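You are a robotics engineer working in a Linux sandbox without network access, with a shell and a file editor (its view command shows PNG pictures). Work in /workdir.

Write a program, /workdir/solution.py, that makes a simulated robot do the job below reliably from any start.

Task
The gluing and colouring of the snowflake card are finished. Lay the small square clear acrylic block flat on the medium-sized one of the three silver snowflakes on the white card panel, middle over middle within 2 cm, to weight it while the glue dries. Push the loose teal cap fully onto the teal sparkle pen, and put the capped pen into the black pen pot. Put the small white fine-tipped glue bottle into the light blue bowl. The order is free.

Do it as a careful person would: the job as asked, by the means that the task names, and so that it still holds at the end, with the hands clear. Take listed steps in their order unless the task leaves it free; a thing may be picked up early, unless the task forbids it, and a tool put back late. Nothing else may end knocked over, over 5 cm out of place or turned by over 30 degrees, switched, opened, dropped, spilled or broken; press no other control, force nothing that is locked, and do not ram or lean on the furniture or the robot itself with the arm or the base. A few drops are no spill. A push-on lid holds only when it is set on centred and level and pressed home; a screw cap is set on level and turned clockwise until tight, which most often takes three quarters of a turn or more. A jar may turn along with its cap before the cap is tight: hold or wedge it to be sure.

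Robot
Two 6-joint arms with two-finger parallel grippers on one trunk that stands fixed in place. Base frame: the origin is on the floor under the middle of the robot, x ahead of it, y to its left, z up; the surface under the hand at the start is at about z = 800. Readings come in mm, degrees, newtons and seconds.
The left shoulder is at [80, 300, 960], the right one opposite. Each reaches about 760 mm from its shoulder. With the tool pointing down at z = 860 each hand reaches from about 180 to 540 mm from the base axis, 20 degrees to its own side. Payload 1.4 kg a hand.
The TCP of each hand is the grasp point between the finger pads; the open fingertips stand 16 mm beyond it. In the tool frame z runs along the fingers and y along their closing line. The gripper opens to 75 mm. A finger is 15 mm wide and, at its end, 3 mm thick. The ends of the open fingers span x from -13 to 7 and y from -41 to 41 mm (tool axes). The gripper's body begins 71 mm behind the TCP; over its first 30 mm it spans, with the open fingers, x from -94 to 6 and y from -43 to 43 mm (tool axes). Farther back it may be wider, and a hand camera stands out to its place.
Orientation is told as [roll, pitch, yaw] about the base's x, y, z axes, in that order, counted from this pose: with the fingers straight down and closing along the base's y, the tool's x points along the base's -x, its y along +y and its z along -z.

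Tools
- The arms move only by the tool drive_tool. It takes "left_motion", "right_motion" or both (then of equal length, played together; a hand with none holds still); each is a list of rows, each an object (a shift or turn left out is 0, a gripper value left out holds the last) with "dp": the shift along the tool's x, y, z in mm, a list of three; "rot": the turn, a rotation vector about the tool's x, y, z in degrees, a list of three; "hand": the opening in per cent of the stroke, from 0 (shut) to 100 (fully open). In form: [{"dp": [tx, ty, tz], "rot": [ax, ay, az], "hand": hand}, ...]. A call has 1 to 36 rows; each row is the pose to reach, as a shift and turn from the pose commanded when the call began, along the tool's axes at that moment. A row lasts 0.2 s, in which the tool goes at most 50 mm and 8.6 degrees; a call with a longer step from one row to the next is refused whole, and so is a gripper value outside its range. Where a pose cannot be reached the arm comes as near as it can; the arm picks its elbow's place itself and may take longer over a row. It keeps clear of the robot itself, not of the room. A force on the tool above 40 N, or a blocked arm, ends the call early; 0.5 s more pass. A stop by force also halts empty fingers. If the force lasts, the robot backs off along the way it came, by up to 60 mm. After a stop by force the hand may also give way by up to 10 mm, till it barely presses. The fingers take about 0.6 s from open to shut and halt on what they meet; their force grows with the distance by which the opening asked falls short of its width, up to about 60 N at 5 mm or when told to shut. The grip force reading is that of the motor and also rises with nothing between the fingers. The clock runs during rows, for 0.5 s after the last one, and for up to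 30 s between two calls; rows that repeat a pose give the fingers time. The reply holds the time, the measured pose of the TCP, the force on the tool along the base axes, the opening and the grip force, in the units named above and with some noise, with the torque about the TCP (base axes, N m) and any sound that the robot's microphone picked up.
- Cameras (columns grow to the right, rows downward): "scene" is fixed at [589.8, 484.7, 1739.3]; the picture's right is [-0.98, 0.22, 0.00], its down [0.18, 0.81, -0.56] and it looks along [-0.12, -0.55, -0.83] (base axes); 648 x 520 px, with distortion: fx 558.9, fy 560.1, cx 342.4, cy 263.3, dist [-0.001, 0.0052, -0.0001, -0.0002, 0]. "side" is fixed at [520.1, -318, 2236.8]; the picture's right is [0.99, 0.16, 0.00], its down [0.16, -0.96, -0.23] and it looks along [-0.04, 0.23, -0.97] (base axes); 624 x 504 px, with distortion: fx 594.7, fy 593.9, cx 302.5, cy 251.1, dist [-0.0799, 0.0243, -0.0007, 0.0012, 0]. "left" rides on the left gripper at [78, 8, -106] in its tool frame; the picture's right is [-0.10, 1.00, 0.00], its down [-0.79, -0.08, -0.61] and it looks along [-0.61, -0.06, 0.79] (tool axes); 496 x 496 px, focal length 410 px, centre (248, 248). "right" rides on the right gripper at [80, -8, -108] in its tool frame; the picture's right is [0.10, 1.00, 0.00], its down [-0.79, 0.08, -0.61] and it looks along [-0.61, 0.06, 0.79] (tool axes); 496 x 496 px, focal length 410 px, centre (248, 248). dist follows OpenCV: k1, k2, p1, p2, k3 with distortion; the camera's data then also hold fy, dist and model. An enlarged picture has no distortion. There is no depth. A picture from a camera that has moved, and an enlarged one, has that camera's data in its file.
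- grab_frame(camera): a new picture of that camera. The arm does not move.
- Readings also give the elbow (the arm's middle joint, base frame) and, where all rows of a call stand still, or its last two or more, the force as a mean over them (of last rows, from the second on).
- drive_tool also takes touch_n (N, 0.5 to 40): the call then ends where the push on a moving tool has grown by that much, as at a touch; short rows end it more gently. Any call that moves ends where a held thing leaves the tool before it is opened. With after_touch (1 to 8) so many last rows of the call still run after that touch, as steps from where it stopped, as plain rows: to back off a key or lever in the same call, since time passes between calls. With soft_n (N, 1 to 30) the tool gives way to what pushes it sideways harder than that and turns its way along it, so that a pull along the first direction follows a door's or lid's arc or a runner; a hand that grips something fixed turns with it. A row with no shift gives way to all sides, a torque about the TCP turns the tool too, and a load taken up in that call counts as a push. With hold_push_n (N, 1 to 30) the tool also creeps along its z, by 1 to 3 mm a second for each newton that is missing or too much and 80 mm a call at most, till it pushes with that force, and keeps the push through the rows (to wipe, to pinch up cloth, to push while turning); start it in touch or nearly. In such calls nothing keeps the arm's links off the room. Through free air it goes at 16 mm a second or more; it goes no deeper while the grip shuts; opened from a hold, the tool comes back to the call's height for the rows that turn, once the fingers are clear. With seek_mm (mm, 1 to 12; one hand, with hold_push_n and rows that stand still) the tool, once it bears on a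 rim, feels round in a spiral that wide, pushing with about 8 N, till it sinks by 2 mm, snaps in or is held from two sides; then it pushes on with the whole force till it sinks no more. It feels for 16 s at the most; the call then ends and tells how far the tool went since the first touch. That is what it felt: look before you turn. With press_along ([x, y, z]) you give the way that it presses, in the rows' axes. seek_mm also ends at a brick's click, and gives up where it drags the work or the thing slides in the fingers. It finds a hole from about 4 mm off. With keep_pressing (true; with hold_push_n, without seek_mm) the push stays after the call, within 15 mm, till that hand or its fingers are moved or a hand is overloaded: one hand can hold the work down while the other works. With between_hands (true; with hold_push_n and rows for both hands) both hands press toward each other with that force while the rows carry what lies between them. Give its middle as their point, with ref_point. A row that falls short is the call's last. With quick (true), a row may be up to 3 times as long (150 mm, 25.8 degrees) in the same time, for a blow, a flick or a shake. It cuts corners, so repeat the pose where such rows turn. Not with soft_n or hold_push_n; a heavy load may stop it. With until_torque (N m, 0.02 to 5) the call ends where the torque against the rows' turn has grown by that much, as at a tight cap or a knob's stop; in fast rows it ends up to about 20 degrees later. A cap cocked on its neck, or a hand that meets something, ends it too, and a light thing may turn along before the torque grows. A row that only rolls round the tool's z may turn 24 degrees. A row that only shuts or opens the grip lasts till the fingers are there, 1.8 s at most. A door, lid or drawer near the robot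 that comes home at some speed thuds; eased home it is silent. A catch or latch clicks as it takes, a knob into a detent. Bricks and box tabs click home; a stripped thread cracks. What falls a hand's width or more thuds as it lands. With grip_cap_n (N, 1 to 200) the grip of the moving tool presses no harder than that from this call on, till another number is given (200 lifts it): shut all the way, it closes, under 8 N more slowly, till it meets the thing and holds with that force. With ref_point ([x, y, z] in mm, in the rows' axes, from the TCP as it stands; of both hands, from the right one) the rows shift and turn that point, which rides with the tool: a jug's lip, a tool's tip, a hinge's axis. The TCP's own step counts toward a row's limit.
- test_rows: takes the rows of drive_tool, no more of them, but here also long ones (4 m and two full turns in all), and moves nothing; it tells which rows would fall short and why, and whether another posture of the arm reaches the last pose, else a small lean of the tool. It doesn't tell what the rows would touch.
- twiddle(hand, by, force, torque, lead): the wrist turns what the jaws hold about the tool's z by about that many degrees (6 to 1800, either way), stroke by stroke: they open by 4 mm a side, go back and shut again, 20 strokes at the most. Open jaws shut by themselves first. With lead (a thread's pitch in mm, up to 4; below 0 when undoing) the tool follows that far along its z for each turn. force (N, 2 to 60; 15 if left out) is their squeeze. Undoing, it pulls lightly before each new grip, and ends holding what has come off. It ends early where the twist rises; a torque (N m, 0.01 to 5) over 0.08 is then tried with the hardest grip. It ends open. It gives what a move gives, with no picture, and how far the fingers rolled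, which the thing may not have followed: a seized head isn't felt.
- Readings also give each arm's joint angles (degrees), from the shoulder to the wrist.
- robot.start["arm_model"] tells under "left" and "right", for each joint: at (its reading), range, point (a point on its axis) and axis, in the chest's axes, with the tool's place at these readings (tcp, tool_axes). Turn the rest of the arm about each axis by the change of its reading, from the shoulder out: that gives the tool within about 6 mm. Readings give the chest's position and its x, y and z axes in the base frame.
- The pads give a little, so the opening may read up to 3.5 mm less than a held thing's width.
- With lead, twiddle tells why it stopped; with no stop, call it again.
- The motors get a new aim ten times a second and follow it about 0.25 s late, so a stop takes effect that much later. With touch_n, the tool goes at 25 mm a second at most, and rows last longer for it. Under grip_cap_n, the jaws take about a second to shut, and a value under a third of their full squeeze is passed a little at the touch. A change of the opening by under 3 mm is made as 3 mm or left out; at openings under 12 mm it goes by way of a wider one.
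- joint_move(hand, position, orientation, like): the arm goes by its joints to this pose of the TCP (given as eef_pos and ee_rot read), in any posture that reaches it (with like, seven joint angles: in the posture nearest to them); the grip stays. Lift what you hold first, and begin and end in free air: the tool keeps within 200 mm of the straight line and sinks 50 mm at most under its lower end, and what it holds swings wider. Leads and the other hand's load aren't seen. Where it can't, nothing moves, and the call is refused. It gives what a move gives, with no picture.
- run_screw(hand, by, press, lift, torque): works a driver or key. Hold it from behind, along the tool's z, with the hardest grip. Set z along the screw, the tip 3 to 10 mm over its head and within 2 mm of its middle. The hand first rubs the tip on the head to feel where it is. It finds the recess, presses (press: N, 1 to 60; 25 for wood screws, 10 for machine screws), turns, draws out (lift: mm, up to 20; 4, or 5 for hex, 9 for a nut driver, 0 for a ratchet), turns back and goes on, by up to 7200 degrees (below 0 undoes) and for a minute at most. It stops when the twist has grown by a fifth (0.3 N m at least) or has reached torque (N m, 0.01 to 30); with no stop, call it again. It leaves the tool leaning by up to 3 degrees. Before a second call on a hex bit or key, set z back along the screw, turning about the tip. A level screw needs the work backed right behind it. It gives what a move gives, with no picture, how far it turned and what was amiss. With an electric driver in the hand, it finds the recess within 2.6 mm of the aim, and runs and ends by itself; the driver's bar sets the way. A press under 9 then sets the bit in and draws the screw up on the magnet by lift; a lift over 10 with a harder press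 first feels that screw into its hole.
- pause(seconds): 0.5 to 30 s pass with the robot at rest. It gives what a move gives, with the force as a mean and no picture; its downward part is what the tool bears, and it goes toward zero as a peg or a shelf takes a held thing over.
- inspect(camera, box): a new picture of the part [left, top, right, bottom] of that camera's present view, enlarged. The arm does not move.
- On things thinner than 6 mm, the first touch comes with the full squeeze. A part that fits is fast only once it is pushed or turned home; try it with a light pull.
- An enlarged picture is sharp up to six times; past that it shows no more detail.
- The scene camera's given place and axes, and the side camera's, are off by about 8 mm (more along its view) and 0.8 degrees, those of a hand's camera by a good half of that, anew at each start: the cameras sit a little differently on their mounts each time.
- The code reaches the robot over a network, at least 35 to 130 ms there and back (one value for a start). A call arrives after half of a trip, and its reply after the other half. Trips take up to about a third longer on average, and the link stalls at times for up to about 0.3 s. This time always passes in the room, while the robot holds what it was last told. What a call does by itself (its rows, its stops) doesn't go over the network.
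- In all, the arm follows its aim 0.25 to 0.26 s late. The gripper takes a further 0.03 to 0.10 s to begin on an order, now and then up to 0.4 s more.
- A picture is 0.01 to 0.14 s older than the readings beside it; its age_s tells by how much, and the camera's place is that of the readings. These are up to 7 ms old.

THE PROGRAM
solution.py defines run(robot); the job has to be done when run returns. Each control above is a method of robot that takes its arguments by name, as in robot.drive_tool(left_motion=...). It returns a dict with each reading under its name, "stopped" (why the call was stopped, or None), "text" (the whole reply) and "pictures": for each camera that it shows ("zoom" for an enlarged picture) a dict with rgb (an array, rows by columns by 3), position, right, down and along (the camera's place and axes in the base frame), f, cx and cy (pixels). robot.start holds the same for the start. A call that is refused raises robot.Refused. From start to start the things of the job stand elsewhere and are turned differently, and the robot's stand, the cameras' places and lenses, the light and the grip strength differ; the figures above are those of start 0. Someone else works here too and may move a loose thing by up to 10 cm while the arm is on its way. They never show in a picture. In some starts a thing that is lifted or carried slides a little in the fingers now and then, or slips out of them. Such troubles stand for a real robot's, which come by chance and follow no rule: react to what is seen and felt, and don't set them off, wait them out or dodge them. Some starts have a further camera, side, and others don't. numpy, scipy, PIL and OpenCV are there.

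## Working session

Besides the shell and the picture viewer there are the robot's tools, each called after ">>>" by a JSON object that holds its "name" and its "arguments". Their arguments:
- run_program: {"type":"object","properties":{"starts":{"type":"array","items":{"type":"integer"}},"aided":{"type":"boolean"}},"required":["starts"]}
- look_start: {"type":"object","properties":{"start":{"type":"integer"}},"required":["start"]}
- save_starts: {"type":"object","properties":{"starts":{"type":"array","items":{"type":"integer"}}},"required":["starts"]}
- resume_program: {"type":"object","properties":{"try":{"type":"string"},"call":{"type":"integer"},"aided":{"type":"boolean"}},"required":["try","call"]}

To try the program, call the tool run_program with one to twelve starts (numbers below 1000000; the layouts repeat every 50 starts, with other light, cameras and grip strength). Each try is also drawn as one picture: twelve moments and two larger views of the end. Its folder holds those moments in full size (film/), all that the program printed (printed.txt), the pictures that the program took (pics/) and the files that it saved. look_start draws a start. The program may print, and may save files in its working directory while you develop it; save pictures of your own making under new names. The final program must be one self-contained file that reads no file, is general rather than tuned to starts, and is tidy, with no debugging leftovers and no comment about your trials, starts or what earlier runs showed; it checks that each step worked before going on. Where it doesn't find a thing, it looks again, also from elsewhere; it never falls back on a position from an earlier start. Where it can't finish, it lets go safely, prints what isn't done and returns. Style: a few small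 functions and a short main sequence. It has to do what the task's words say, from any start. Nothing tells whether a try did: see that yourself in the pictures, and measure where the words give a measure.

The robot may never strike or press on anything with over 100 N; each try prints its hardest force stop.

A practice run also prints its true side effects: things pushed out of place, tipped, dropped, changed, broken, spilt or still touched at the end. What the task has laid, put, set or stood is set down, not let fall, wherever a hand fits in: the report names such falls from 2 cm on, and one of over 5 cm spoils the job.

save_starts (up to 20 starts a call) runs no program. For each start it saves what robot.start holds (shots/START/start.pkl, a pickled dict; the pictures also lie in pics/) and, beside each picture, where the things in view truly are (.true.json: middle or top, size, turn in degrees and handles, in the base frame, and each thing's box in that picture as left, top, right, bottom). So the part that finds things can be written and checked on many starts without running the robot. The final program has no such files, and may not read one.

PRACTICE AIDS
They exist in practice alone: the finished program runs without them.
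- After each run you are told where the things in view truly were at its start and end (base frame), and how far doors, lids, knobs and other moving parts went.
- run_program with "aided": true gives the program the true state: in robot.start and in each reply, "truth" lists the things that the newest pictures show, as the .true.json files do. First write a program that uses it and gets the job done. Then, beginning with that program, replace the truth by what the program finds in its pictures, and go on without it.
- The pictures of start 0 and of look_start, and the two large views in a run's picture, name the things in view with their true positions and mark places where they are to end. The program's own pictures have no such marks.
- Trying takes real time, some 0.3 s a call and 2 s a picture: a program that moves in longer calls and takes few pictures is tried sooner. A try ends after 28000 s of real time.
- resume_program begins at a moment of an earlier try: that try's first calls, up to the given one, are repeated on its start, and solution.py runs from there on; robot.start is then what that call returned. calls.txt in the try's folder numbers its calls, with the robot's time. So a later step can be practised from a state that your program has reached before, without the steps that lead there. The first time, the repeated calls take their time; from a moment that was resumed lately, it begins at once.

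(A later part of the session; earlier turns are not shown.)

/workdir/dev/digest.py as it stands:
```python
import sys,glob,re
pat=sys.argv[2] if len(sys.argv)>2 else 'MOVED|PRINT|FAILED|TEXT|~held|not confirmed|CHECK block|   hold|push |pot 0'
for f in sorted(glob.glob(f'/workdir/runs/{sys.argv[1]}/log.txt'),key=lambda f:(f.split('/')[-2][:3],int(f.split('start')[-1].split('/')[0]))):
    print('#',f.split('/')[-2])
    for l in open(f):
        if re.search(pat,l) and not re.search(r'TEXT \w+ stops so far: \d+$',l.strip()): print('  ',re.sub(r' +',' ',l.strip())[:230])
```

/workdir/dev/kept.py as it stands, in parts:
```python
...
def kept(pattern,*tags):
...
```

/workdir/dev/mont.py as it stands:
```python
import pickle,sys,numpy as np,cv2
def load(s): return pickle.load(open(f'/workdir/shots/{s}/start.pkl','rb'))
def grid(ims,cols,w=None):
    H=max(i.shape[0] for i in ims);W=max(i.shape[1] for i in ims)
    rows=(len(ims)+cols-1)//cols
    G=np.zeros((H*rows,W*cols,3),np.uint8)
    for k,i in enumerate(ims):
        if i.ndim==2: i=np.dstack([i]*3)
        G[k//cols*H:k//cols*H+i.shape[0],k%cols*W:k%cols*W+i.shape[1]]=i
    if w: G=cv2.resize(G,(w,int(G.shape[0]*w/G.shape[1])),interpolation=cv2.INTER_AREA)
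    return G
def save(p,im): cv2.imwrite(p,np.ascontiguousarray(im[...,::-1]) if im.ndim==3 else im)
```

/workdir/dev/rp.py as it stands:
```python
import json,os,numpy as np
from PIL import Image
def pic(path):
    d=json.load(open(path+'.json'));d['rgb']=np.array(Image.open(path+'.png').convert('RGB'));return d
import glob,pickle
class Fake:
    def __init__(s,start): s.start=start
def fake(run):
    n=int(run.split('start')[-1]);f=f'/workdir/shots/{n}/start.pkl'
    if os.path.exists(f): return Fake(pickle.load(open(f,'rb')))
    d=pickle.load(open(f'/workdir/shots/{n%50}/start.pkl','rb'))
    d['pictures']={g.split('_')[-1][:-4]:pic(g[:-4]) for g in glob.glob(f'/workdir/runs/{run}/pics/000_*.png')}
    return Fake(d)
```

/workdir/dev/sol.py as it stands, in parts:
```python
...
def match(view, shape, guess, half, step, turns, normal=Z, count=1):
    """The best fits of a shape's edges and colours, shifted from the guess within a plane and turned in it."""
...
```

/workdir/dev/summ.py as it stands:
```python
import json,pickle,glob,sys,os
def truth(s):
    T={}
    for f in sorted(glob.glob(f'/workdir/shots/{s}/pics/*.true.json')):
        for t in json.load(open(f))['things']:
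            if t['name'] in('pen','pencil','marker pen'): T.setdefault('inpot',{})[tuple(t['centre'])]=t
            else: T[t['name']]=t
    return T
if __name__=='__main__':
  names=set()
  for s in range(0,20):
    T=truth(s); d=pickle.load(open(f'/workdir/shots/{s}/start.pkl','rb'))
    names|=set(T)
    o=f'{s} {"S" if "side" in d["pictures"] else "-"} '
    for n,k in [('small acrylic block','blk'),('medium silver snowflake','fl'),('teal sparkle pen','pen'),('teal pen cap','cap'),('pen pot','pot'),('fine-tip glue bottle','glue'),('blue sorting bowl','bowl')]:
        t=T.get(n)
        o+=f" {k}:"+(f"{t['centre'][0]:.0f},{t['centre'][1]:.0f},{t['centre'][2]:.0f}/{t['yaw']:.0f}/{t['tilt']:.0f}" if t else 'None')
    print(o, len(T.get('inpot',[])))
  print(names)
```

>>> {"name": "run_program", "arguments": {"starts": [154,124,137,126,74,136,9,17,21,33,139,111], "aided": true}}

```text
start 154: the program ran to its end; ended at 480 s after 325 calls; force stops 0; side effects: none; picture: runs/062_start154/film.png
truly, at the start (base frame, mm): small acrylic block middle [459.0, -67.0, 805.0], turned 144.0 degrees; medium silver snowflake middle [677.0, -47.0, 804.0], turned -88.0 degrees; teal sparkle pen middle [445.0, 49.0, 806.0], turned -90.0 degrees; pen pot middle [396.0, 241.0, 849.0], turned -92.0 degrees; fine-tip glue bottle middle [525.0, -170.0, 812.0], turned -90.0 degrees; blue sorting bowl middle [413.0, -270.0, 821.0], turned -154.0 degrees; pen middle [421.0, 253.0, 875.0], turned -156.0 degrees; pencil middle [423.0, 224.0, 889.0], turned 149.0 degrees; marker pen middle [399.0, 257.0, 871.0], turned 14.0 degrees; pen middle [394.0, 213.0, 875.0], turned 90.0 degrees; pencil middle [369.0, 258.0, 889.0], turned -30.0 degrees; pen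 middle [371.0, 227.0, 875.0], turned 28.0 degrees; large acrylic block middle [605.0, 225.0, 806.0], turned -82.0 degrees; white background card middle [620.0, 350.0, 800.0], turned -94.0 degrees; glue nozzle middle [565.0, -170.0, 812.0], turned -90.0 degrees; teal pen cap middle [510.0, 80.0, 820.0], turned -90.0 degrees
truly, at the end (base frame, mm): small acrylic block middle [675.0, -49.0, 809.0], turned -158.0 degrees; medium silver snowflake middle [677.0, -47.0, 804.0], turned -88.0 degrees; teal sparkle pen middle [396.0, 236.0, 873.0], turned -59.0 degrees; pen pot middle [396.0, 241.0, 849.0], turned -92.0 degrees; fine-tip glue bottle middle [414.0, -269.0, 827.0], turned -39.0 degrees; blue sorting bowl middle [413.0, -270.0, 821.0], turned -154.0 degrees; glue nozzle middle [437.0, -240.0, 839.0], turned -39.0 degrees; pencil middle [369.0, 258.0, 889.0], turned -30.0 degrees; teal pen cap middle [396.0, 236.0, 929.0], turned -101.0 degrees; pen middle [371.0, 227.0, 875.0], turned 28.0 degrees; marker pen middle [399.0, 257.0, 871.0], turned 14.0 degrees; silver sparkle pen middle [614.0, -418.0, 806.0], turned 95.0 degrees; pen middle [421.0, 253.0, 875.0], turned -156.0 degrees; pen middle [394.0, 213.0, 875.0], turned 90.0 degrees

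start 124: the program ran to its end; ended at 510 s after 332 calls; force stops 0; side effects: none; picture: runs/062_start124/film.png
truly, at the start (base frame, mm): small acrylic block middle [506.0, -18.0, 805.0], turned -15.0 degrees; medium silver snowflake middle [727.0, 3.0, 804.0], turned -88.0 degrees; teal sparkle pen middle [495.0, 99.0, 806.0], turned -90.0 degrees; pen pot middle [434.0, 319.0, 849.0], turned 38.0 degrees; fine-tip glue bottle middle [575.0, -120.0, 812.0], turned -90.0 degrees; blue sorting bowl middle [435.0, -293.0, 821.0], turned -178.0 degrees; pen middle [408.0, 330.0, 875.0], turned -26.0 degrees; marker pen middle [420.0, 310.0, 871.0], turned 145.0 degrees; pencil middle [429.0, 351.0, 889.0], turned -81.0 degrees; pencil middle [439.0, 288.0, 889.0], turned 100.0 degrees; pen middle [457.0, 336.0, 875.0], turned -140.0 degrees; pen middle [461.0, 310.0, 875.0], turned 158.0 degrees; silver sparkle pen middle [664.0, -368.0, 806.0], turned 95.0 degrees; glue nozzle middle [615.0, -120.0, 812.0], turned -90.0 degrees; silver pen cap middle [669.0, -424.0, 806.0], turned 95.0 degrees; teal pen cap middle [560.0, 130.0, 820.0], turned -90.0 degrees
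truly, at the end (base frame, mm): small acrylic block middle [721.0, 4.0, 809.0], turned -114.0 degrees; medium silver snowflake middle [727.0, 3.0, 804.0], turned -88.0 degrees; teal sparkle pen middle [440.0, 319.0, 873.0], turned 19.0 degrees; pen pot middle [434.0, 319.0, 849.0], turned 38.0 degrees; fine-tip glue bottle middle [438.0, -293.0, 828.0], turned -61.0 degrees; blue sorting bowl middle [435.0, -293.0, 821.0], turned -178.0 degrees; glue nozzle middle [471.0, -274.0, 840.0], turned -61.0 degrees; pencil middle [429.0, 351.0, 889.0], turned -81.0 degrees; pen middle [408.0, 330.0, 875.0], turned -26.0 degrees; teal pen cap middle [440.0, 319.0, 929.0], turned -38.0 degrees; marker pen middle [420.0, 310.0, 871.0], turned 145.0 degrees; pen middle [457.0, 336.0, 875.0], turned -140.0 degrees; pencil middle [439.0, 288.0, 889.0], turned 100.0 degrees; pen middle [461.0, 310.0, 875.0], turned 158.0 degrees

start 137: the program ran to its end; ended at 505 s after 324 calls; force stops 0; side effects: none; picture: runs/062_start137/film.png
truly, at the start (base frame, mm): small acrylic block middle [465.0, -12.0, 805.0], turned 15.0 degrees; medium silver snowflake middle [727.0, 3.0, 804.0], turned -88.0 degrees; teal sparkle pen middle [495.0, 99.0, 806.0], turned -90.0 degrees; pen pot middle [430.0, 299.0, 849.0], turned -129.0 degrees; fine-tip glue bottle middle [575.0, -120.0, 812.0], turned -90.0 degrees; blue sorting bowl middle [459.0, -268.0, 821.0], turned 54.0 degrees; pen middle [401.0, 302.0, 875.0], turned -9.0 degrees; pen middle [412.0, 278.0, 875.0], turned 53.0 degrees; pencil middle [418.0, 329.0, 889.0], turned -67.0 degrees; marker pen middle [442.0, 311.0, 871.0], turned -22.0 degrees; pencil middle [442.0, 269.0, 889.0],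 turned 112.0 degrees; pen middle [458.0, 294.0, 875.0], turned 167.0 degrees; silver sparkle pen middle [664.0, -368.0, 806.0], turned 95.0 degrees; glue nozzle middle [615.0, -120.0, 812.0], turned -90.0 degrees; silver pen cap middle [669.0, -424.0, 806.0], turned 95.0 degrees; teal pen cap middle [560.0, 130.0, 820.0], turned -90.0 degrees
truly, at the end (base frame, mm): small acrylic block middle [723.0, 2.0, 809.0], turned 24.0 degrees; medium silver snowflake middle [727.0, 3.0, 804.0], turned -88.0 degrees; teal sparkle pen middle [431.0, 296.0, 873.0], turned 9.0 degrees; pen pot middle [430.0, 299.0, 849.0], turned -129.0 degrees; fine-tip glue bottle middle [459.0, -267.0, 827.0], turned -88.0 degrees; blue sorting bowl middle [459.0, -268.0, 821.0], turned 54.0 degrees; glue nozzle middle [497.0, -266.0, 839.0], turned -88.0 degrees; pencil middle [418.0, 329.0, 889.0], turned -67.0 degrees; pen middle [401.0, 302.0, 875.0], turned -9.0 degrees; teal pen cap middle [431.0, 296.0, 929.0], turned -64.0 degrees; pen middle [412.0, 278.0, 875.0], turned 53.0 degrees; marker pen middle [442.0, 311.0, 871.0], turned -22.0 degrees; pencil middle [442.0, 269.0, 889.0], turned 112.0 degrees; pen middle [458.0, 294.0, 875.0], turned 167.0 degrees

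start 126: the program ran to its end; ended at 527 s after 340 calls; force stops 0; side effects: none; picture: runs/062_start126/film.png
truly, at the start (base frame, mm): small acrylic block middle [553.0, -57.0, 805.0], turned 41.0 degrees; medium silver snowflake middle [727.0, 3.0, 804.0], turned -88.0 degrees; teal sparkle pen middle [495.0, 99.0, 806.0], turned -90.0 degrees; pen pot middle [450.0, 349.0, 849.0], turned -19.0 degrees; fine-tip glue bottle middle [575.0, -120.0, 812.0], turned -90.0 degrees; blue sorting bowl middle [409.0, -240.0, 821.0], turned 96.0 degrees; pencil middle [426.0, 328.0, 889.0], turned 43.0 degrees; marker pen middle [435.0, 357.0, 871.0], turned 87.0 degrees; pen middle [456.0, 321.0, 875.0], turned 101.0 degrees; pen middle [446.0, 377.0, 875.0], turned -83.0 degrees; pen middle [476.0, 339.0, 875.0], turned 163.0 degrees; pencil middle [474.0, 370.0, 889.0], turned -138.0 degrees; silver sparkle pen middle [664.0, -368.0, 806.0], turned 95.0 degrees; glue nozzle middle [615.0, -120.0, 812.0], turned -90.0 degrees; silver pen cap middle [669.0, -424.0, 806.0], turned 95.0 degrees; teal pen cap middle [560.0, 130.0, 820.0], turned -90.0 degrees
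truly, at the end (base frame, mm): small acrylic block middle [723.0, 3.0, 809.0], turned 24.0 degrees; medium silver snowflake middle [727.0, 3.0, 804.0], turned -87.0 degrees; teal sparkle pen middle [451.0, 346.0, 873.0], turned -48.0 degrees; pen pot middle [450.0, 349.0, 849.0], turned -19.0 degrees; fine-tip glue bottle middle [412.0, -242.0, 827.0], turned -41.0 degrees; blue sorting bowl middle [409.0, -240.0, 821.0], turned 96.0 degrees; glue nozzle middle [436.0, -213.0, 839.0], turned -41.0 degrees; teal pen cap middle [451.0, 346.0, 929.0], turned -75.0 degrees; pencil middle [426.0, 328.0, 889.0], turned 43.0 degrees; pen middle [446.0, 377.0, 875.0], turned -83.0 degrees; marker pen middle [435.0, 357.0, 871.0], turned 87.0 degrees; pencil middle [474.0, 370.0, 889.0], turned -138.0 degrees; pen middle [456.0, 321.0, 875.0], turned 101.0 degrees; pen middle [476.0, 339.0, 875.0], turned 163.0 degrees

start 74: the program ran to its end; ended at 440 s after 286 calls; force stops 0; side effects: none; picture: runs/062_start74/film.png
truly, at the start (base frame, mm): small acrylic block middle [506.0, -18.0, 805.0], turned -15.0 degrees; medium silver snowflake middle [727.0, 3.0, 804.0], turned -88.0 degrees; teal sparkle pen middle [495.0, 99.0, 806.0], turned -90.0 degrees; pen pot middle [434.0, 319.0, 849.0], turned 38.0 degrees; fine-tip glue bottle middle [575.0, -120.0, 812.0], turned -90.0 degrees; blue sorting bowl middle [435.0, -293.0, 821.0], turned -178.0 degrees; pen middle [408.0, 330.0, 875.0], turned -26.0 degrees; marker pen middle [420.0, 310.0, 871.0], turned 145.0 degrees; pencil middle [429.0, 351.0, 889.0], turned -81.0 degrees; pencil middle [439.0, 288.0, 889.0], turned 100.0 degrees; pen middle [457.0, 336.0, 875.0], turned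 -140.0 degrees; pen middle [461.0, 310.0, 875.0], turned 158.0 degrees; silver sparkle pen middle [664.0, -368.0, 806.0], turned 95.0 degrees; glue nozzle middle [615.0, -120.0, 812.0], turned -90.0 degrees; silver pen cap middle [669.0, -424.0, 806.0], turned 95.0 degrees; teal pen cap middle [560.0, 130.0, 820.0], turned -90.0 degrees
truly, at the end (base frame, mm): small acrylic block middle [720.0, 3.0, 809.0], turned -24.0 degrees; medium silver snowflake middle [727.0, 3.0, 804.0], turned -88.0 degrees; teal sparkle pen middle [440.0, 321.0, 873.0], turned 12.0 degrees; pen pot middle [434.0, 319.0, 849.0], turned 38.0 degrees; fine-tip glue bottle middle [439.0, -294.0, 828.0], turned -60.0 degrees; blue sorting bowl middle [435.0, -293.0, 821.0], turned -178.0 degrees; glue nozzle middle [472.0, -275.0, 840.0], turned -60.0 degrees; pencil middle [429.0, 351.0, 889.0], turned -81.0 degrees; pen middle [408.0, 330.0, 875.0], turned -26.0 degrees; teal pen cap middle [440.0, 321.0, 929.0], turned -36.0 degrees; marker pen middle [420.0, 310.0, 871.0], turned 145.0 degrees; pen middle [457.0, 336.0, 875.0], turned -140.0 degrees; pencil middle [439.0, 288.0, 889.0], turned 100.0 degrees; pen middle [461.0, 310.0, 875.0], turned 158.0 degrees

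start 136: the program ran to its end; ended at 527 s after 349 calls; force stops 0; side effects: none; picture: runs/062_start136/film.png
truly, at the start (base frame, mm): small acrylic block middle [511.0, -67.0, 805.0], turned -3.0 degrees; medium silver snowflake middle [727.0, 3.0, 804.0], turned -88.0 degrees; teal sparkle pen middle [495.0, 99.0, 806.0], turned -90.0 degrees; pen pot middle [459.0, 303.0, 849.0], turned 176.0 degrees; fine-tip glue bottle middle [575.0, -120.0, 812.0], turned -90.0 degrees; blue sorting bowl middle [413.0, -255.0, 821.0], turned 165.0 degrees; pen middle [431.0, 306.0, 875.0], turned -2.0 degrees; pencil middle [441.0, 276.0, 889.0], turned 57.0 degrees; pen middle [445.0, 328.0, 875.0], turned -64.0 degrees; pen middle [471.0, 277.0, 875.0], turned 112.0 degrees; marker pen middle [475.0, 300.0, 871.0], turned -77.0 degrees; pencil middle [476.0, 330.0, 889.0], turned -122.0 degrees; silver sparkle pen middle [664.0, -368.0, 806.0], turned 95.0 degrees; glue nozzle middle [615.0, -120.0, 812.0], turned -90.0 degrees; silver pen cap middle [669.0, -424.0, 806.0], turned 95.0 degrees; teal pen cap middle [560.0, 130.0, 820.0], turned -90.0 degrees
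truly, at the end (base frame, mm): small acrylic block middle [727.0, 1.0, 810.0], turned 66.0 degrees; medium silver snowflake middle [752.0, -6.0, 806.0], turned -85.0 degrees; teal sparkle pen middle [457.0, 310.0, 873.0], turned -41.0 degrees; pen pot middle [459.0, 303.0, 849.0], turned 176.0 degrees; fine-tip glue bottle middle [412.0, -255.0, 827.0], turned -45.0 degrees; blue sorting bowl middle [413.0, -255.0, 821.0], turned 165.0 degrees; teal pen cap middle [457.0, 310.0, 929.0], turned -86.0 degrees; pen middle [431.0, 306.0, 875.0], turned -2.0 degrees; pencil middle [441.0, 276.0, 889.0], turned 57.0 degrees; pen middle [445.0, 328.0, 875.0], turned -64.0 degrees; pencil middle [476.0, 330.0, 889.0], turned -122.0 degrees; pen middle [471.0, 277.0, 875.0], turned 112.0 degrees; marker pen middle [475.0, 300.0, 871.0], turned -77.0 degrees; glue nozzle middle [437.0, -227.0, 839.0], turned -45.0 degrees

start 9: the program ran to its end; ended at 654 s after 375 calls; force stops 0; side effects: none; picture: runs/062_start9/film.png
truly, at the start (base frame, mm): small acrylic block middle [426.0, -55.0, 805.0], turned 38.0 degrees; medium silver snowflake middle [577.0, -47.0, 804.0], turned -88.0 degrees; teal sparkle pen middle [345.0, 49.0, 806.0], turned -90.0 degrees; pen pot middle [328.0, 264.0, 849.0], turned 49.0 degrees; fine-tip glue bottle middle [425.0, -170.0, 812.0], turned -90.0 degrees; blue sorting bowl middle [406.0, -373.0, 821.0], turned -137.0 degrees; pen middle [347.0, 285.0, 875.0], turned -129.0 degrees; pen middle [356.0, 260.0, 875.0], turned 169.0 degrees; pencil middle [317.0, 294.0, 889.0], turned -70.0 degrees; pencil middle [339.0, 234.0, 889.0], turned 111.0 degrees; marker pen middle [316.0, 253.0, 871.0], turned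 156.0 degrees; pen middle [300.0, 270.0, 875.0], turned -15.0 degrees; large acrylic block middle [505.0, 225.0, 806.0], turned -82.0 degrees; white background card middle [520.0, 350.0, 800.0], turned -94.0 degrees; glue nozzle middle [465.0, -170.0, 812.0], turned -90.0 degrees; silver sparkle pen middle [514.0, -418.0, 806.0], turned 95.0 degrees
truly, at the end (base frame, mm): small acrylic block middle [576.0, -47.0, 809.0], turned 26.0 degrees; medium silver snowflake middle [576.0, -48.0, 804.0], turned -88.0 degrees; teal sparkle pen middle [337.0, 266.0, 873.0], turned 13.0 degrees; pen pot middle [328.0, 264.0, 849.0], turned 49.0 degrees; fine-tip glue bottle middle [405.0, -374.0, 827.0], turned -60.0 degrees; blue sorting bowl middle [406.0, -373.0, 821.0], turned -137.0 degrees; teal pen cap middle [337.0, 266.0, 929.0], turned -37.0 degrees; pencil middle [317.0, 294.0, 889.0], turned -70.0 degrees; pen middle [300.0, 270.0, 875.0], turned -15.0 degrees; pen middle [347.0, 285.0, 875.0], turned -129.0 degrees; pencil middle [339.0, 234.0, 889.0], turned 111.0 degrees; pen middle [356.0, 260.0, 875.0], turned 169.0 degrees; marker pen middle [316.0, 253.0, 871.0], turned 156.0 degrees; glue nozzle middle [438.0, -355.0, 839.0], turned -60.0 degrees; silver sparkle pen middle [514.0, -418.0, 806.0], turned 95.0 degrees; white background card middle [520.0, 350.0, 800.0], turned -94.0 degrees

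start 17: the program ran to its end; ended at 533 s after 324 calls; force stops 0; side effects: none; picture: runs/062_start17/film.png
truly, at the start (base frame, mm): small acrylic block middle [503.0, 108.0, 805.0], turned -76.0 degrees; medium silver snowflake middle [677.0, 53.0, 804.0], turned -88.0 degrees; teal sparkle pen middle [445.0, 149.0, 806.0], turned -90.0 degrees; pen pot middle [459.0, 315.0, 849.0], turned -40.0 degrees; fine-tip glue bottle middle [525.0, -70.0, 812.0], turned -90.0 degrees; blue sorting bowl middle [367.0, -214.0, 821.0], turned 139.0 degrees; pencil middle [429.0, 304.0, 889.0], turned 22.0 degrees; marker pen middle [448.0, 327.0, 871.0], turned 67.0 degrees; pen middle [455.0, 287.0, 875.0], turned 80.0 degrees; pen middle [465.0, 343.0, 875.0], turned -104.0 degrees; pen middle [480.0, 296.0, 875.0], turned 142.0 degrees; pencil middle [489.0, 326.0, 889.0], turned -159.0 degrees; silver sparkle pen middle [614.0, -318.0, 806.0], turned 95.0 degrees; teal pen cap middle [510.0, 180.0, 820.0], turned -90.0 degrees; silver pen cap middle [619.0, -374.0, 806.0], turned 95.0 degrees; gold sparkle pen middle [651.0, -322.0, 806.0], turned 98.0 degrees
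truly, at the end (base frame, mm): small acrylic block middle [677.0, 53.0, 809.0], turned -112.0 degrees; medium silver snowflake middle [677.0, 53.0, 804.0], turned -88.0 degrees; teal sparkle pen middle [465.0, 309.0, 873.0], turned -32.0 degrees; pen pot middle [459.0, 315.0, 849.0], turned -40.0 degrees; fine-tip glue bottle middle [368.0, -214.0, 828.0], turned -20.0 degrees; blue sorting bowl middle [367.0, -214.0, 821.0], turned 139.0 degrees; teal pen cap middle [465.0, 309.0, 929.0], turned -172.0 degrees; pencil middle [429.0, 303.0, 889.0], turned 22.0 degrees; marker pen middle [448.0, 327.0, 871.0], turned 67.0 degrees; pen middle [465.0, 343.0, 875.0], turned -104.0 degrees; pen middle [455.0, 287.0, 875.0], turned 80.0 degrees; pencil middle [489.0, 326.0, 889.0], turned -159.0 degrees; pen middle [480.0, 296.0, 875.0], turned 142.0 degrees; glue nozzle middle [381.0, -178.0, 839.0], turned -20.0 degrees; silver sparkle pen middle [614.0, -318.0, 806.0], turned 95.0 degrees; large acrylic block middle [605.0, 325.0, 806.0], turned -82.0 degrees

start 21: the program ran to its end; ended at 557 s after 331 calls; force stops 0; side effects: none; picture: runs/062_start21/film.png
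truly, at the start (base frame, mm): small acrylic block middle [387.0, -25.0, 805.0], turned 49.0 degrees; medium silver snowflake middle [627.0, 3.0, 804.0], turned -88.0 degrees; teal sparkle pen middle [395.0, 99.0, 806.0], turned -90.0 degrees; pen pot middle [399.0, 345.0, 849.0], turned -41.0 degrees; fine-tip glue bottle middle [475.0, -120.0, 812.0], turned -90.0 degrees; blue sorting bowl middle [362.0, -256.0, 821.0], turned 175.0 degrees; pen middle [420.0, 326.0, 875.0], turned 141.0 degrees; pencil middle [429.0, 356.0, 889.0], turned -160.0 degrees; large acrylic block middle [555.0, 275.0, 806.0], turned -82.0 degrees; pen middle [395.0, 317.0, 875.0], turned 79.0 degrees; pen middle [405.0, 373.0, 875.0], turned -105.0 degrees; marker pen middle [388.0, 358.0, 871.0], turned 66.0 degrees; pencil middle [369.0, 334.0, 889.0], turned 21.0 degrees; white background card middle [570.0, 400.0, 800.0], turned -94.0 degrees; cream note card middle [655.0, 275.0, 800.0], turned -87.0 degrees; teal pen cap middle [460.0, 130.0, 820.0], turned -90.0 degrees
truly, at the end (base frame, mm): small acrylic block middle [627.0, 3.0, 809.0], turned 62.0 degrees; medium silver snowflake middle [626.0, 3.0, 804.0], turned -88.0 degrees; teal sparkle pen middle [406.0, 336.0, 873.0], turned -49.0 degrees; pen pot middle [399.0, 345.0, 849.0], turned -41.0 degrees; fine-tip glue bottle middle [363.0, -256.0, 828.0], turned -23.0 degrees; blue sorting bowl middle [362.0, -256.0, 821.0], turned 175.0 degrees; teal pen cap middle [406.0, 336.0, 929.0], turned -84.0 degrees; pencil middle [369.0, 334.0, 889.0], turned 21.0 degrees; pen middle [395.0, 317.0, 874.0], turned 79.0 degrees; pencil middle [429.0, 356.0, 889.0], turned -160.0 degrees; pen middle [405.0, 373.0, 875.0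], turned -105.0 degrees; marker pen middle [388.0, 358.0, 871.0], turned 66.0 degrees; pen middle [421.0, 326.0, 875.0], turned 148.0 degrees; glue nozzle middle [376.0, -221.0, 839.0], turned -23.0 degrees; silver sparkle pen middle [564.0, -368.0, 806.0], turned 95.0 degrees; large acrylic block middle [555.0, 275.0, 806.0], turned -82.0 degrees

start 33: the program ran to its end; ended at 735 s after 405 calls; force stops 0; side effects: none; picture: runs/062_start33/film.png
truly, at the start (base frame, mm): small acrylic block middle [584.0, -53.0, 805.0], turned -15.0 degrees; medium silver snowflake middle [727.0, 3.0, 804.0], turned -88.0 degrees; teal sparkle pen middle [495.0, 99.0, 806.0], turned -90.0 degrees; pen pot middle [520.0, 251.0, 849.0], turned 130.0 degrees; fine-tip glue bottle middle [575.0, -120.0, 812.0], turned -90.0 degrees; blue sorting bowl middle [541.0, -339.0, 821.0], turned 139.0 degrees; pencil middle [489.0, 245.0, 889.0], turned 11.0 degrees; pen middle [502.0, 273.0, 875.0], turned -48.0 degrees; pen middle [510.0, 225.0, 875.0], turned 66.0 degrees; pen middle [528.0, 278.0, 875.0], turned -110.0 degrees; marker pen middle [529.0, 237.0, 871.0], turned -123.0 degrees; pencil middle [551.0, 257.0, 889.0], turned -168.0 degrees; silver sparkle pen middle [664.0, -368.0, 806.0], turned 95.0 degrees; glue nozzle middle [615.0, -120.0, 812.0], turned -90.0 degrees; teal pen cap middle [560.0, 130.0, 820.0], turned -90.0 degrees; silver pen cap middle [669.0, -424.0, 806.0], turned 95.0 degrees
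truly, at the end (base frame, mm): small acrylic block middle [724.0, 2.0, 809.0], turned -25.0 degrees; medium silver snowflake middle [732.0, 3.0, 804.0], turned -88.0 degrees; teal sparkle pen middle [521.0, 251.0, 873.0], turned -46.0 degrees; pen pot middle [520.0, 251.0, 849.0], turned 130.0 degrees; fine-tip glue bottle middle [545.0, -339.0, 828.0], turned -89.0 degrees; blue sorting bowl middle [541.0, -339.0, 821.0], turned 139.0 degrees; pencil middle [489.0, 245.0, 889.0], turned 11.0 degrees; teal pen cap middle [521.0, 251.0, 929.0], turned -148.0 degrees; pen middle [502.0, 273.0, 875.0], turned -47.0 degrees; pen middle [528.0, 278.0, 875.0], turned -110.0 degrees; pen middle [510.0, 225.0, 875.0], turned 66.0 degrees; pencil middle [551.0, 257.0, 889.0], turned -167.0 degrees; marker pen middle [529.0, 237.0, 871.0], turned -123.0 degrees; glue nozzle middle [582.0, -339.0, 841.0], turned -89.0 degrees

start 139: the program ran to its end; ended at 598 s after 364 calls; force stops 0; side effects: none; picture: runs/062_start139/film.png
truly, at the start (base frame, mm): small acrylic block middle [440.0, 69.0, 805.0], turned -3.0 degrees; medium silver snowflake middle [627.0, 53.0, 804.0], turned -88.0 degrees; teal sparkle pen middle [395.0, 149.0, 806.0], turned -90.0 degrees; pen pot middle [437.0, 305.0, 849.0], turned 138.0 degrees; fine-tip glue bottle middle [475.0, -70.0, 812.0], turned -90.0 degrees; blue sorting bowl middle [324.0, -199.0, 821.0], turned -143.0 degrees; pencil middle [467.0, 315.0, 889.0], turned -160.0 degrees; marker pen middle [448.0, 292.0, 871.0], turned -115.0 degrees; pen middle [442.0, 333.0, 875.0], turned -102.0 degrees; pen middle [430.0, 278.0, 875.0], turned 74.0 degrees; pen middle [417.0, 324.0, 875.0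], turned -40.0 degrees; large acrylic block middle [555.0, 325.0, 806.0], turned -82.0 degrees; pencil middle [407.0, 295.0, 889.0], turned 19.0 degrees; teal pen cap middle [460.0, 180.0, 820.0], turned -90.0 degrees; cream note card middle [655.0, 325.0, 800.0], turned -87.0 degrees; white background card middle [570.0, 450.0, 800.0], turned -94.0 degrees
truly, at the end (base frame, mm): small acrylic block middle [632.0, 51.0, 809.0], turned -24.0 degrees; medium silver snowflake middle [627.0, 53.0, 804.0], turned -88.0 degrees; teal sparkle pen middle [437.0, 304.0, 873.0], turned -46.0 degrees; pen pot middle [437.0, 305.0, 849.0], turned 138.0 degrees; fine-tip glue bottle middle [325.0, -197.0, 828.0], turned -15.0 degrees; blue sorting bowl middle [324.0, -199.0, 821.0], turned -143.0 degrees; teal pen cap middle [437.0, 304.0, 929.0], turned -163.0 degrees; pencil middle [407.0, 295.0, 889.0], turned 19.0 degrees; pen middle [417.0, 324.0, 875.0], turned -40.0 degrees; pen middle [442.0, 333.0, 874.0], turned -102.0 degrees; pen middle [430.0, 278.0, 875.0], turned 74.0 degrees; pencil middle [467.0, 316.0, 889.0], turned -156.0 degrees; marker pen middle [463.0, 297.0, 871.0], turned -122.0 degrees; glue nozzle middle [331.0, -159.0, 840.0], turned -15.0 degrees; large acrylic block middle [555.0, 325.0, 806.0], turned -82.0 degrees; silver sparkle pen middle [564.0, -318.0, 806.0], turned 95.0 degrees

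start 111: the program ran to its end; ended at 933 s after 494 calls; force stops 0; side effects: none; picture: runs/062_start111/film.png
truly, at the start (base frame, mm): small acrylic block middle [492.0, 82.0, 805.0], turned -117.0 degrees; medium silver snowflake middle [727.0, 103.0, 804.0], turned -88.0 degrees; teal sparkle pen middle [495.0, 199.0, 806.0], turned -90.0 degrees; pen pot middle [424.0, 323.0, 849.0], turned -99.0 degrees; fine-tip glue bottle middle [575.0, -20.0, 812.0], turned -90.0 degrees; blue sorting bowl middle [455.0, -242.0, 821.0], turned 102.0 degrees; pencil middle [449.0, 303.0, 889.0], turned 142.0 degrees; pen middle [451.0, 332.0, 875.0], turned -163.0 degrees; pen middle [419.0, 295.0, 875.0], turned 83.0 degrees; marker pen middle [429.0, 339.0, 871.0], turned 7.0 degrees; pen middle [398.0, 312.0, 875.0], turned 21.0 degrees; pencil middle [399.0, 343.0, 889.0], turned -37.0 degrees; teal pen cap middle [560.0, 230.0, 820.0], turned -90.0 degrees; large acrylic block middle [655.0, 375.0, 806.0], turned -82.0 degrees; white background card middle [670.0, 500.0, 800.0], turned -94.0 degrees; silver sparkle pen middle [664.0, -268.0, 806.0], turned 95.0 degrees
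truly, at the end (base frame, mm): small acrylic block middle [717.0, 104.0, 809.0], turned -107.0 degrees; medium silver snowflake middle [727.0, 103.0, 804.0], turned -88.0 degrees; teal sparkle pen middle [426.0, 316.0, 873.0], turned 0.0 degrees; pen pot middle [424.0, 323.0, 849.0], turned -99.0 degrees; fine-tip glue bottle middle [459.0, -239.0, 828.0], turned -40.0 degrees; blue sorting bowl middle [455.0, -242.0, 821.0], turned 101.0 degrees; teal pen cap middle [426.0, 316.0, 929.0], turned -129.0 degrees; pencil middle [399.0, 343.0, 889.0], turned -37.0 degrees; pen middle [398.0, 312.0, 875.0], turned 21.0 degrees; pen middle [419.0, 295.0, 875.0], turned 83.0 degrees; pencil middle [449.0, 303.0, 889.0], turned 142.0 degrees; marker pen middle [429.0, 339.0, 871.0], turned 7.0 degrees; pen middle [451.0, 332.0, 875.0], turned -163.0 degrees; glue nozzle middle [483.0, -210.0, 841.0], turned -40.0 degrees
```

```bash
cd /workdir; python3 dev/digest.py '062*' 'MOVED|PRINT|CRASH|TEXT|CHECK block' | grep -v "joint 4 at its end" | cut -c1-190; echo; grep -n "put_pen_in_pot" runs/062_start136/log.txt; sed -n '/== put_pen_in_pot/,$p' runs/062_start136/log.txt | cut -c1-200
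```

```text
# 062_start9
   PRINT blind
   CHECK block 0.57 seen [-0.4 1.2 5. ] true [0. 1. 5.]
   653s PRINT Done.
# 062_start17
   PRINT blind
   CHECK block 0.47 seen [-9.6 12.5 5. ] true [0. 0. 5.]
   533s PRINT Done.
# 062_start21
   PRINT blind
   CHECK block 0.33 seen [-0.3 1.1 5. ] true [1. 0. 5.]
   557s PRINT Done.
# 062_start33
   PRINT blind
   437s PRINT Setback: the pen had to be moved first.
   TEXT left stopped in row 9 (left hand): the held thing left the tool; the commanded pose is now the measured one
   645s PRINT Setback: left hand: stopped in row 9 (left hand): the held thing left the tool; the commanded pose is now the measured one.
   CHECK block 0.32 seen [-2.9 0.2 5. ] true [-8. -1. 5.]
   735s PRINT Done.
# 062_start74
   CHECK block 0.55 seen [-6.3 0.6 5. ] true [-7. 0. 5.]
   440s PRINT Done.
# 062_start111
   PRINT blind
   463s PRINT Setback: the pen had to be moved first.
   710s PRINT Setback: the block is not seen at rest in the middle of the snowflake.
   759s PRINT Setback: no hand can get at the block.
   811s PRINT Setback: no hand can get at the block.
   866s PRINT Setback: no hand can get at the block.
   918s PRINT Setback: no hand can get at the block.
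   933s PRINT Not done: the block is not on the snowflake.
# 062_start124
   442s PRINT Setback: the block had slid in the fingers.
   CHECK block 0.6 seen [-4.9 1.2 5. ] true [-6. 1. 5.]
   510s PRINT Done.
# 062_start126
   ~MOVED small acrylic block [553. -57. 805.] -> [547. 35. 805.] yaw 44.0 tilt 0 between 174s and 184s
   457s PRINT Setback: the block had slid in the fingers.
   CHECK block 0.54 seen [-3.7 -0.4 5. ] true [-4. 0. 5.]
   527s PRINT Done.
# 062_start136
   TEXT left left hand out of reach, approached as far as the arm can: row 1 (row 1: the arm is stretched; short by 0.0 mm and 4.0 degrees)
   ~MOVED medium silver snowflake [727. 3. 804.] -> [752. -6. 806.] yaw -85.0 tilt 4 between 502s and 518s
   CHECK block 0.48 seen [ 0.4 -1.9 5. ] true [-25. 7. 4.]
   527s PRINT Done.
# 062_start137
   424s PRINT Setback: the right hand misses the block.
   ~MOVED small acrylic block [465. -12. 805.] -> [495. -65. 805.] yaw 23.0 tilt 0 between 413s and 441s
   CHECK block 0.56 seen [-4.6 -0.8 5. ] true [-4. -1. 5.]
   505s PRINT Done.
# 062_start139
   PRINT blind
   ~MOVED marker pen [448. 292. 871.] -> [463. 297. 871.] yaw -122.0 tilt 100 between 473s and 482s
   514s PRINT Setback: the left hand misses the block.
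   ~MOVED small acrylic block [440. 69. 805.] -> [432. 161. 805.] yaw 3.0 tilt 0 between 503s and 527s
   CHECK block 0.43 seen [ 4.7 -3. 5. ] true [ 5. -2. 5.]
   598s PRINT Done.
# 062_start154
   CHECK block 0.59 seen [-2.3 -2. 5. ] true [-2. -2. 5.]
   480s PRINT Done.

64:== put_pen_in_pot 468s [-15. -32. 108.  62.  80. -11.] [-14. -29. 108.  64.  82.  -5.]
== put_pen_in_pot 468s [-15. -32. 108.  62.  80. -11.] [-14. -29. 108.  64.  82.  -5.]
  flake [0. 0. 0.] 0.148
468s inspect scene block@[515.3 -66.8 805. ]/86:0.45 -> block@[515.3 -66.8 805. ]/86:0.43 cpu0.2
468s best_grasp block@[515.3 -66.8 805. ]/86:0.43 -> left h180 p42 a-20 cpu0.3
  confirm block 0.32 [-1.7 -3.9  0. ]
  grip left 47.2 25.9 [516.  -44.  815.9] [-1.9, 1.8, 0.8]
494s lift block@[515.3 -66.8 805. ]/86:0.43 left h180 p42 a-20 -> left cpu0.4
   ~held small acrylic block left off in tool by [21.7 -2.5  9.6] scene 494.5
  flake [0. 0. 0.] 0.15
CHECK slid False 0.32 (array([21.3, -5. ,  7.6]), 39)
  TEXT left left hand out of reach, approached as far as the arm can: row 1 (row 1: the arm is stretched; short by 0.0 mm and 4.0 degrees)
   ~MOVED medium silver snowflake [727.   3. 804.] -> [752.  -6. 806.] yaw -85.0 tilt 4 between 502s and 518s
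  flake [ 24. -11.   0.] 0.06
  blockfit [ 0.6 -1.5  5. ] 0.5
  blockfit [ 0.4 -1.9  5. ] 0.48
CHECK block 0.48 seen [ 0.4 -1.9  5. ] true [-25.   7.   4.]
== lay_block_on_flake 527s [-15. -32. 108.  62.  80. -11.] [-14. -29. 108.  63.  82.  -5.]
527s PRINT Done.
```

```bash
cd /workdir; python3 - <<'E'
import glob,re,numpy as np
R=[]
for f in sorted(glob.glob('/workdir/runs/0[4-6]*/log.txt')):
    for l in open(f):
        m=re.match(r'CHECK slid (\w+) ([\d.]+) \(array\(\[([^\]]+)\]\), (\d+)\)',l)
        if m: R.append((float(m[2]),m[1],np.linalg.norm(np.array(m[3].split(','),float)).round(),int(m[4]),f.split('/')[-2]))
R.sort()
print(len(R))
for r in R[:42]: print(r)
print([ (r[0],r[3],r[4]) for r in R[42:] if r[3]>8])
F=[]
for f in sorted(glob.glob('/workdir/runs/0[56]*/log.txt')):
    L=open(f).read().split('\n')
    for i,l in enumerate(L):
        if l.startswith('  flake') and i+1<len(L) and any(x.startswith('  blockfit') for x in L[i+1:i+3]) and any('CHECK slid' in x for x in L[max(0,i-5):i]):
            m=re.match(r'  flake \[([^\]]+)\] ([\d.]+)',l);F.append((float(m[2]),int(np.linalg.norm(np.array(m[1].split(),float)))))
print(sorted(F))
E
```

```text
134
(0.24, 'True', np.float64(16.0), 26, '062_start124')
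(0.25, 'True', np.float64(14.0), 19, '047_start86')
(0.27, 'True', np.float64(4.0), 0, '046_start72')
(0.28, 'True', np.float64(17.0), 28, '062_start126')
(0.3, 'True', np.float64(3.0), 0, '046_start72')
(0.32, 'False', np.float64(23.0), 39, '062_start136')
(0.39, 'False', np.float64(3.0), 0, '046_start69')
(0.4, 'False', np.float64(5.0), 1, '051_start134')
(0.46, 'False', np.float64(3.0), 0, '061_start159')
(0.47, 'False', np.float64(4.0), 6, '057_start103')
(0.48, 'False', np.float64(3.0), 6, '051_start133')
(0.48, 'False', np.float64(4.0), 8, '060_start135')
(0.48, 'False', np.float64(7.0), 4, '060_start138')
(0.49, 'False', np.float64(3.0), 0, '047_start81')
(0.49, 'False', np.float64(4.0), 0, '058_start109')
(0.49, 'False', np.float64(6.0), 8, '061_start157')
(0.5, 'False', np.float64(3.0), 6, '062_start33')
(0.5, 'False', np.float64(4.0), 6, '050_start33')
(0.51, 'False', np.float64(6.0), 5, '051_start87')
(0.52, 'False', np.float64(1.0), 0, '051_start34')
(0.52, 'False', np.float64(3.0), 0, '062_start21')
(0.52, 'False', np.float64(3.0), 8, '057_start105')
(0.52, 'False', np.float64(4.0), 0, '050_start112')
(0.52, 'False', np.float64(4.0), 4, '060_start128')
(0.52, 'False', np.float64(5.0), 6, '059_start124')
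(0.52, 'False', np.float64(6.0), 6, '050_start83')
(0.53, 'False', np.float64(2.0), 0, '057_start34')
(0.53, 'False', np.float64(4.0), 1, '045_start59')
(0.53, 'False', np.float64(6.0), 12, '059_start161')
(0.54, 'False', np.float64(1.0), 1, '050_start34')
(0.54, 'False', np.float64(4.0), 0, '059_start123')
(0.54, 'False', np.float64(4.0), 6, '057_start133')
(0.54, 'False', np.float64(4.0), 6, '061_start124')
(0.54, 'False', np.float64(6.0), 9, '045_start61')
(0.54, 'False', np.float64(8.0), 12, '059_start111')
(0.55, 'False', np.float64(3.0), 0, '046_start71')
(0.55, 'False', np.float64(3.0), 0, '058_start114')
(0.55, 'False', np.float64(4.0), 0, '047_start89')
(0.55, 'False', np.float64(4.0), 6, '060_start153')
(0.55, 'False', np.float64(5.0), 6, '047_start83')
(0.56, 'False', np.float64(1.0), 0, '051_start84')
(0.56, 'False', np.float64(2.0), 0, '059_start121')
[(0.56, 10, '058_start111'), (0.59, 12, '062_start111'), (0.66, 10, '060_start136'), (0.68, 174, '044_start50'), (0.78, 10, '046_start75')]
[(0.028, 129), (0.03, 129), (0.038, 79), (0.039, 51), (0.039, 67), (0.04, 5), (0.04, 79), (0.04, 80), (0.041, 69), (0.042, 68), (0.042, 79), (0.043, 68), (0.043, 69), (0.043, 70), (0.044, 57), (0.045, 2), (0.045, 57), (0.045, 68), (0.046, 68), (0.046, 82), (0.047, 67), (0.047, 67), (0.047, 68), (0.047, 68), (0.047, 68), (0.047, 69), (0.047, 80), (0.048, 4), (0.048, 68), (0.048, 68), (0.049, 2), (0.049, 2), (0.049, 3), (0.049, 5), (0.049, 52), (0.05, 1), (0.05, 2), (0.05, 68), (0.053, 2), (0.053, 2), (0.054, 2), (0.054, 2), (0.054, 3), (0.054, 5), (0.058, 2), (0.058, 2), (0.058, 3), (0.058, 3), (0.058, 69), (0.06, 26), (0.061, 4), (0.063, 1), (0.064, 5), (0.066, 2), (0.066, 2), (0.067, 2), (0.069, 2), (0.07, 4), (0.071, 2), (0.073, 1), (0.075, 1), (0.075, 2), (0.077, 2), (0.077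, 3), (0.077, 3), (0.079, 2), (0.08, 1), (0.082, 3)]
```

```bash
cd /workdir; python3 - <<'E'
import sys;sys.path.insert(0,'dev')
from kept import *
ims=[]
for run,tag,vs,T,*m in kept('062_start136','blockhold'):
    ims+=[vs[1].picture['rgb'],vs[0].picture['rgb']]
fs=sorted(glob.glob('/workdir/runs/062_start136/pics/*.png'),key=lambda f:int(f.split('/')[-1].split('_')[0]))
ims.append(cv2.resize(pic(fs[-1][:-4])['rgb'],(620,496)))
save('/workdir/v/k54.png',np.hstack(ims))
E
```

```text
(no output)
```

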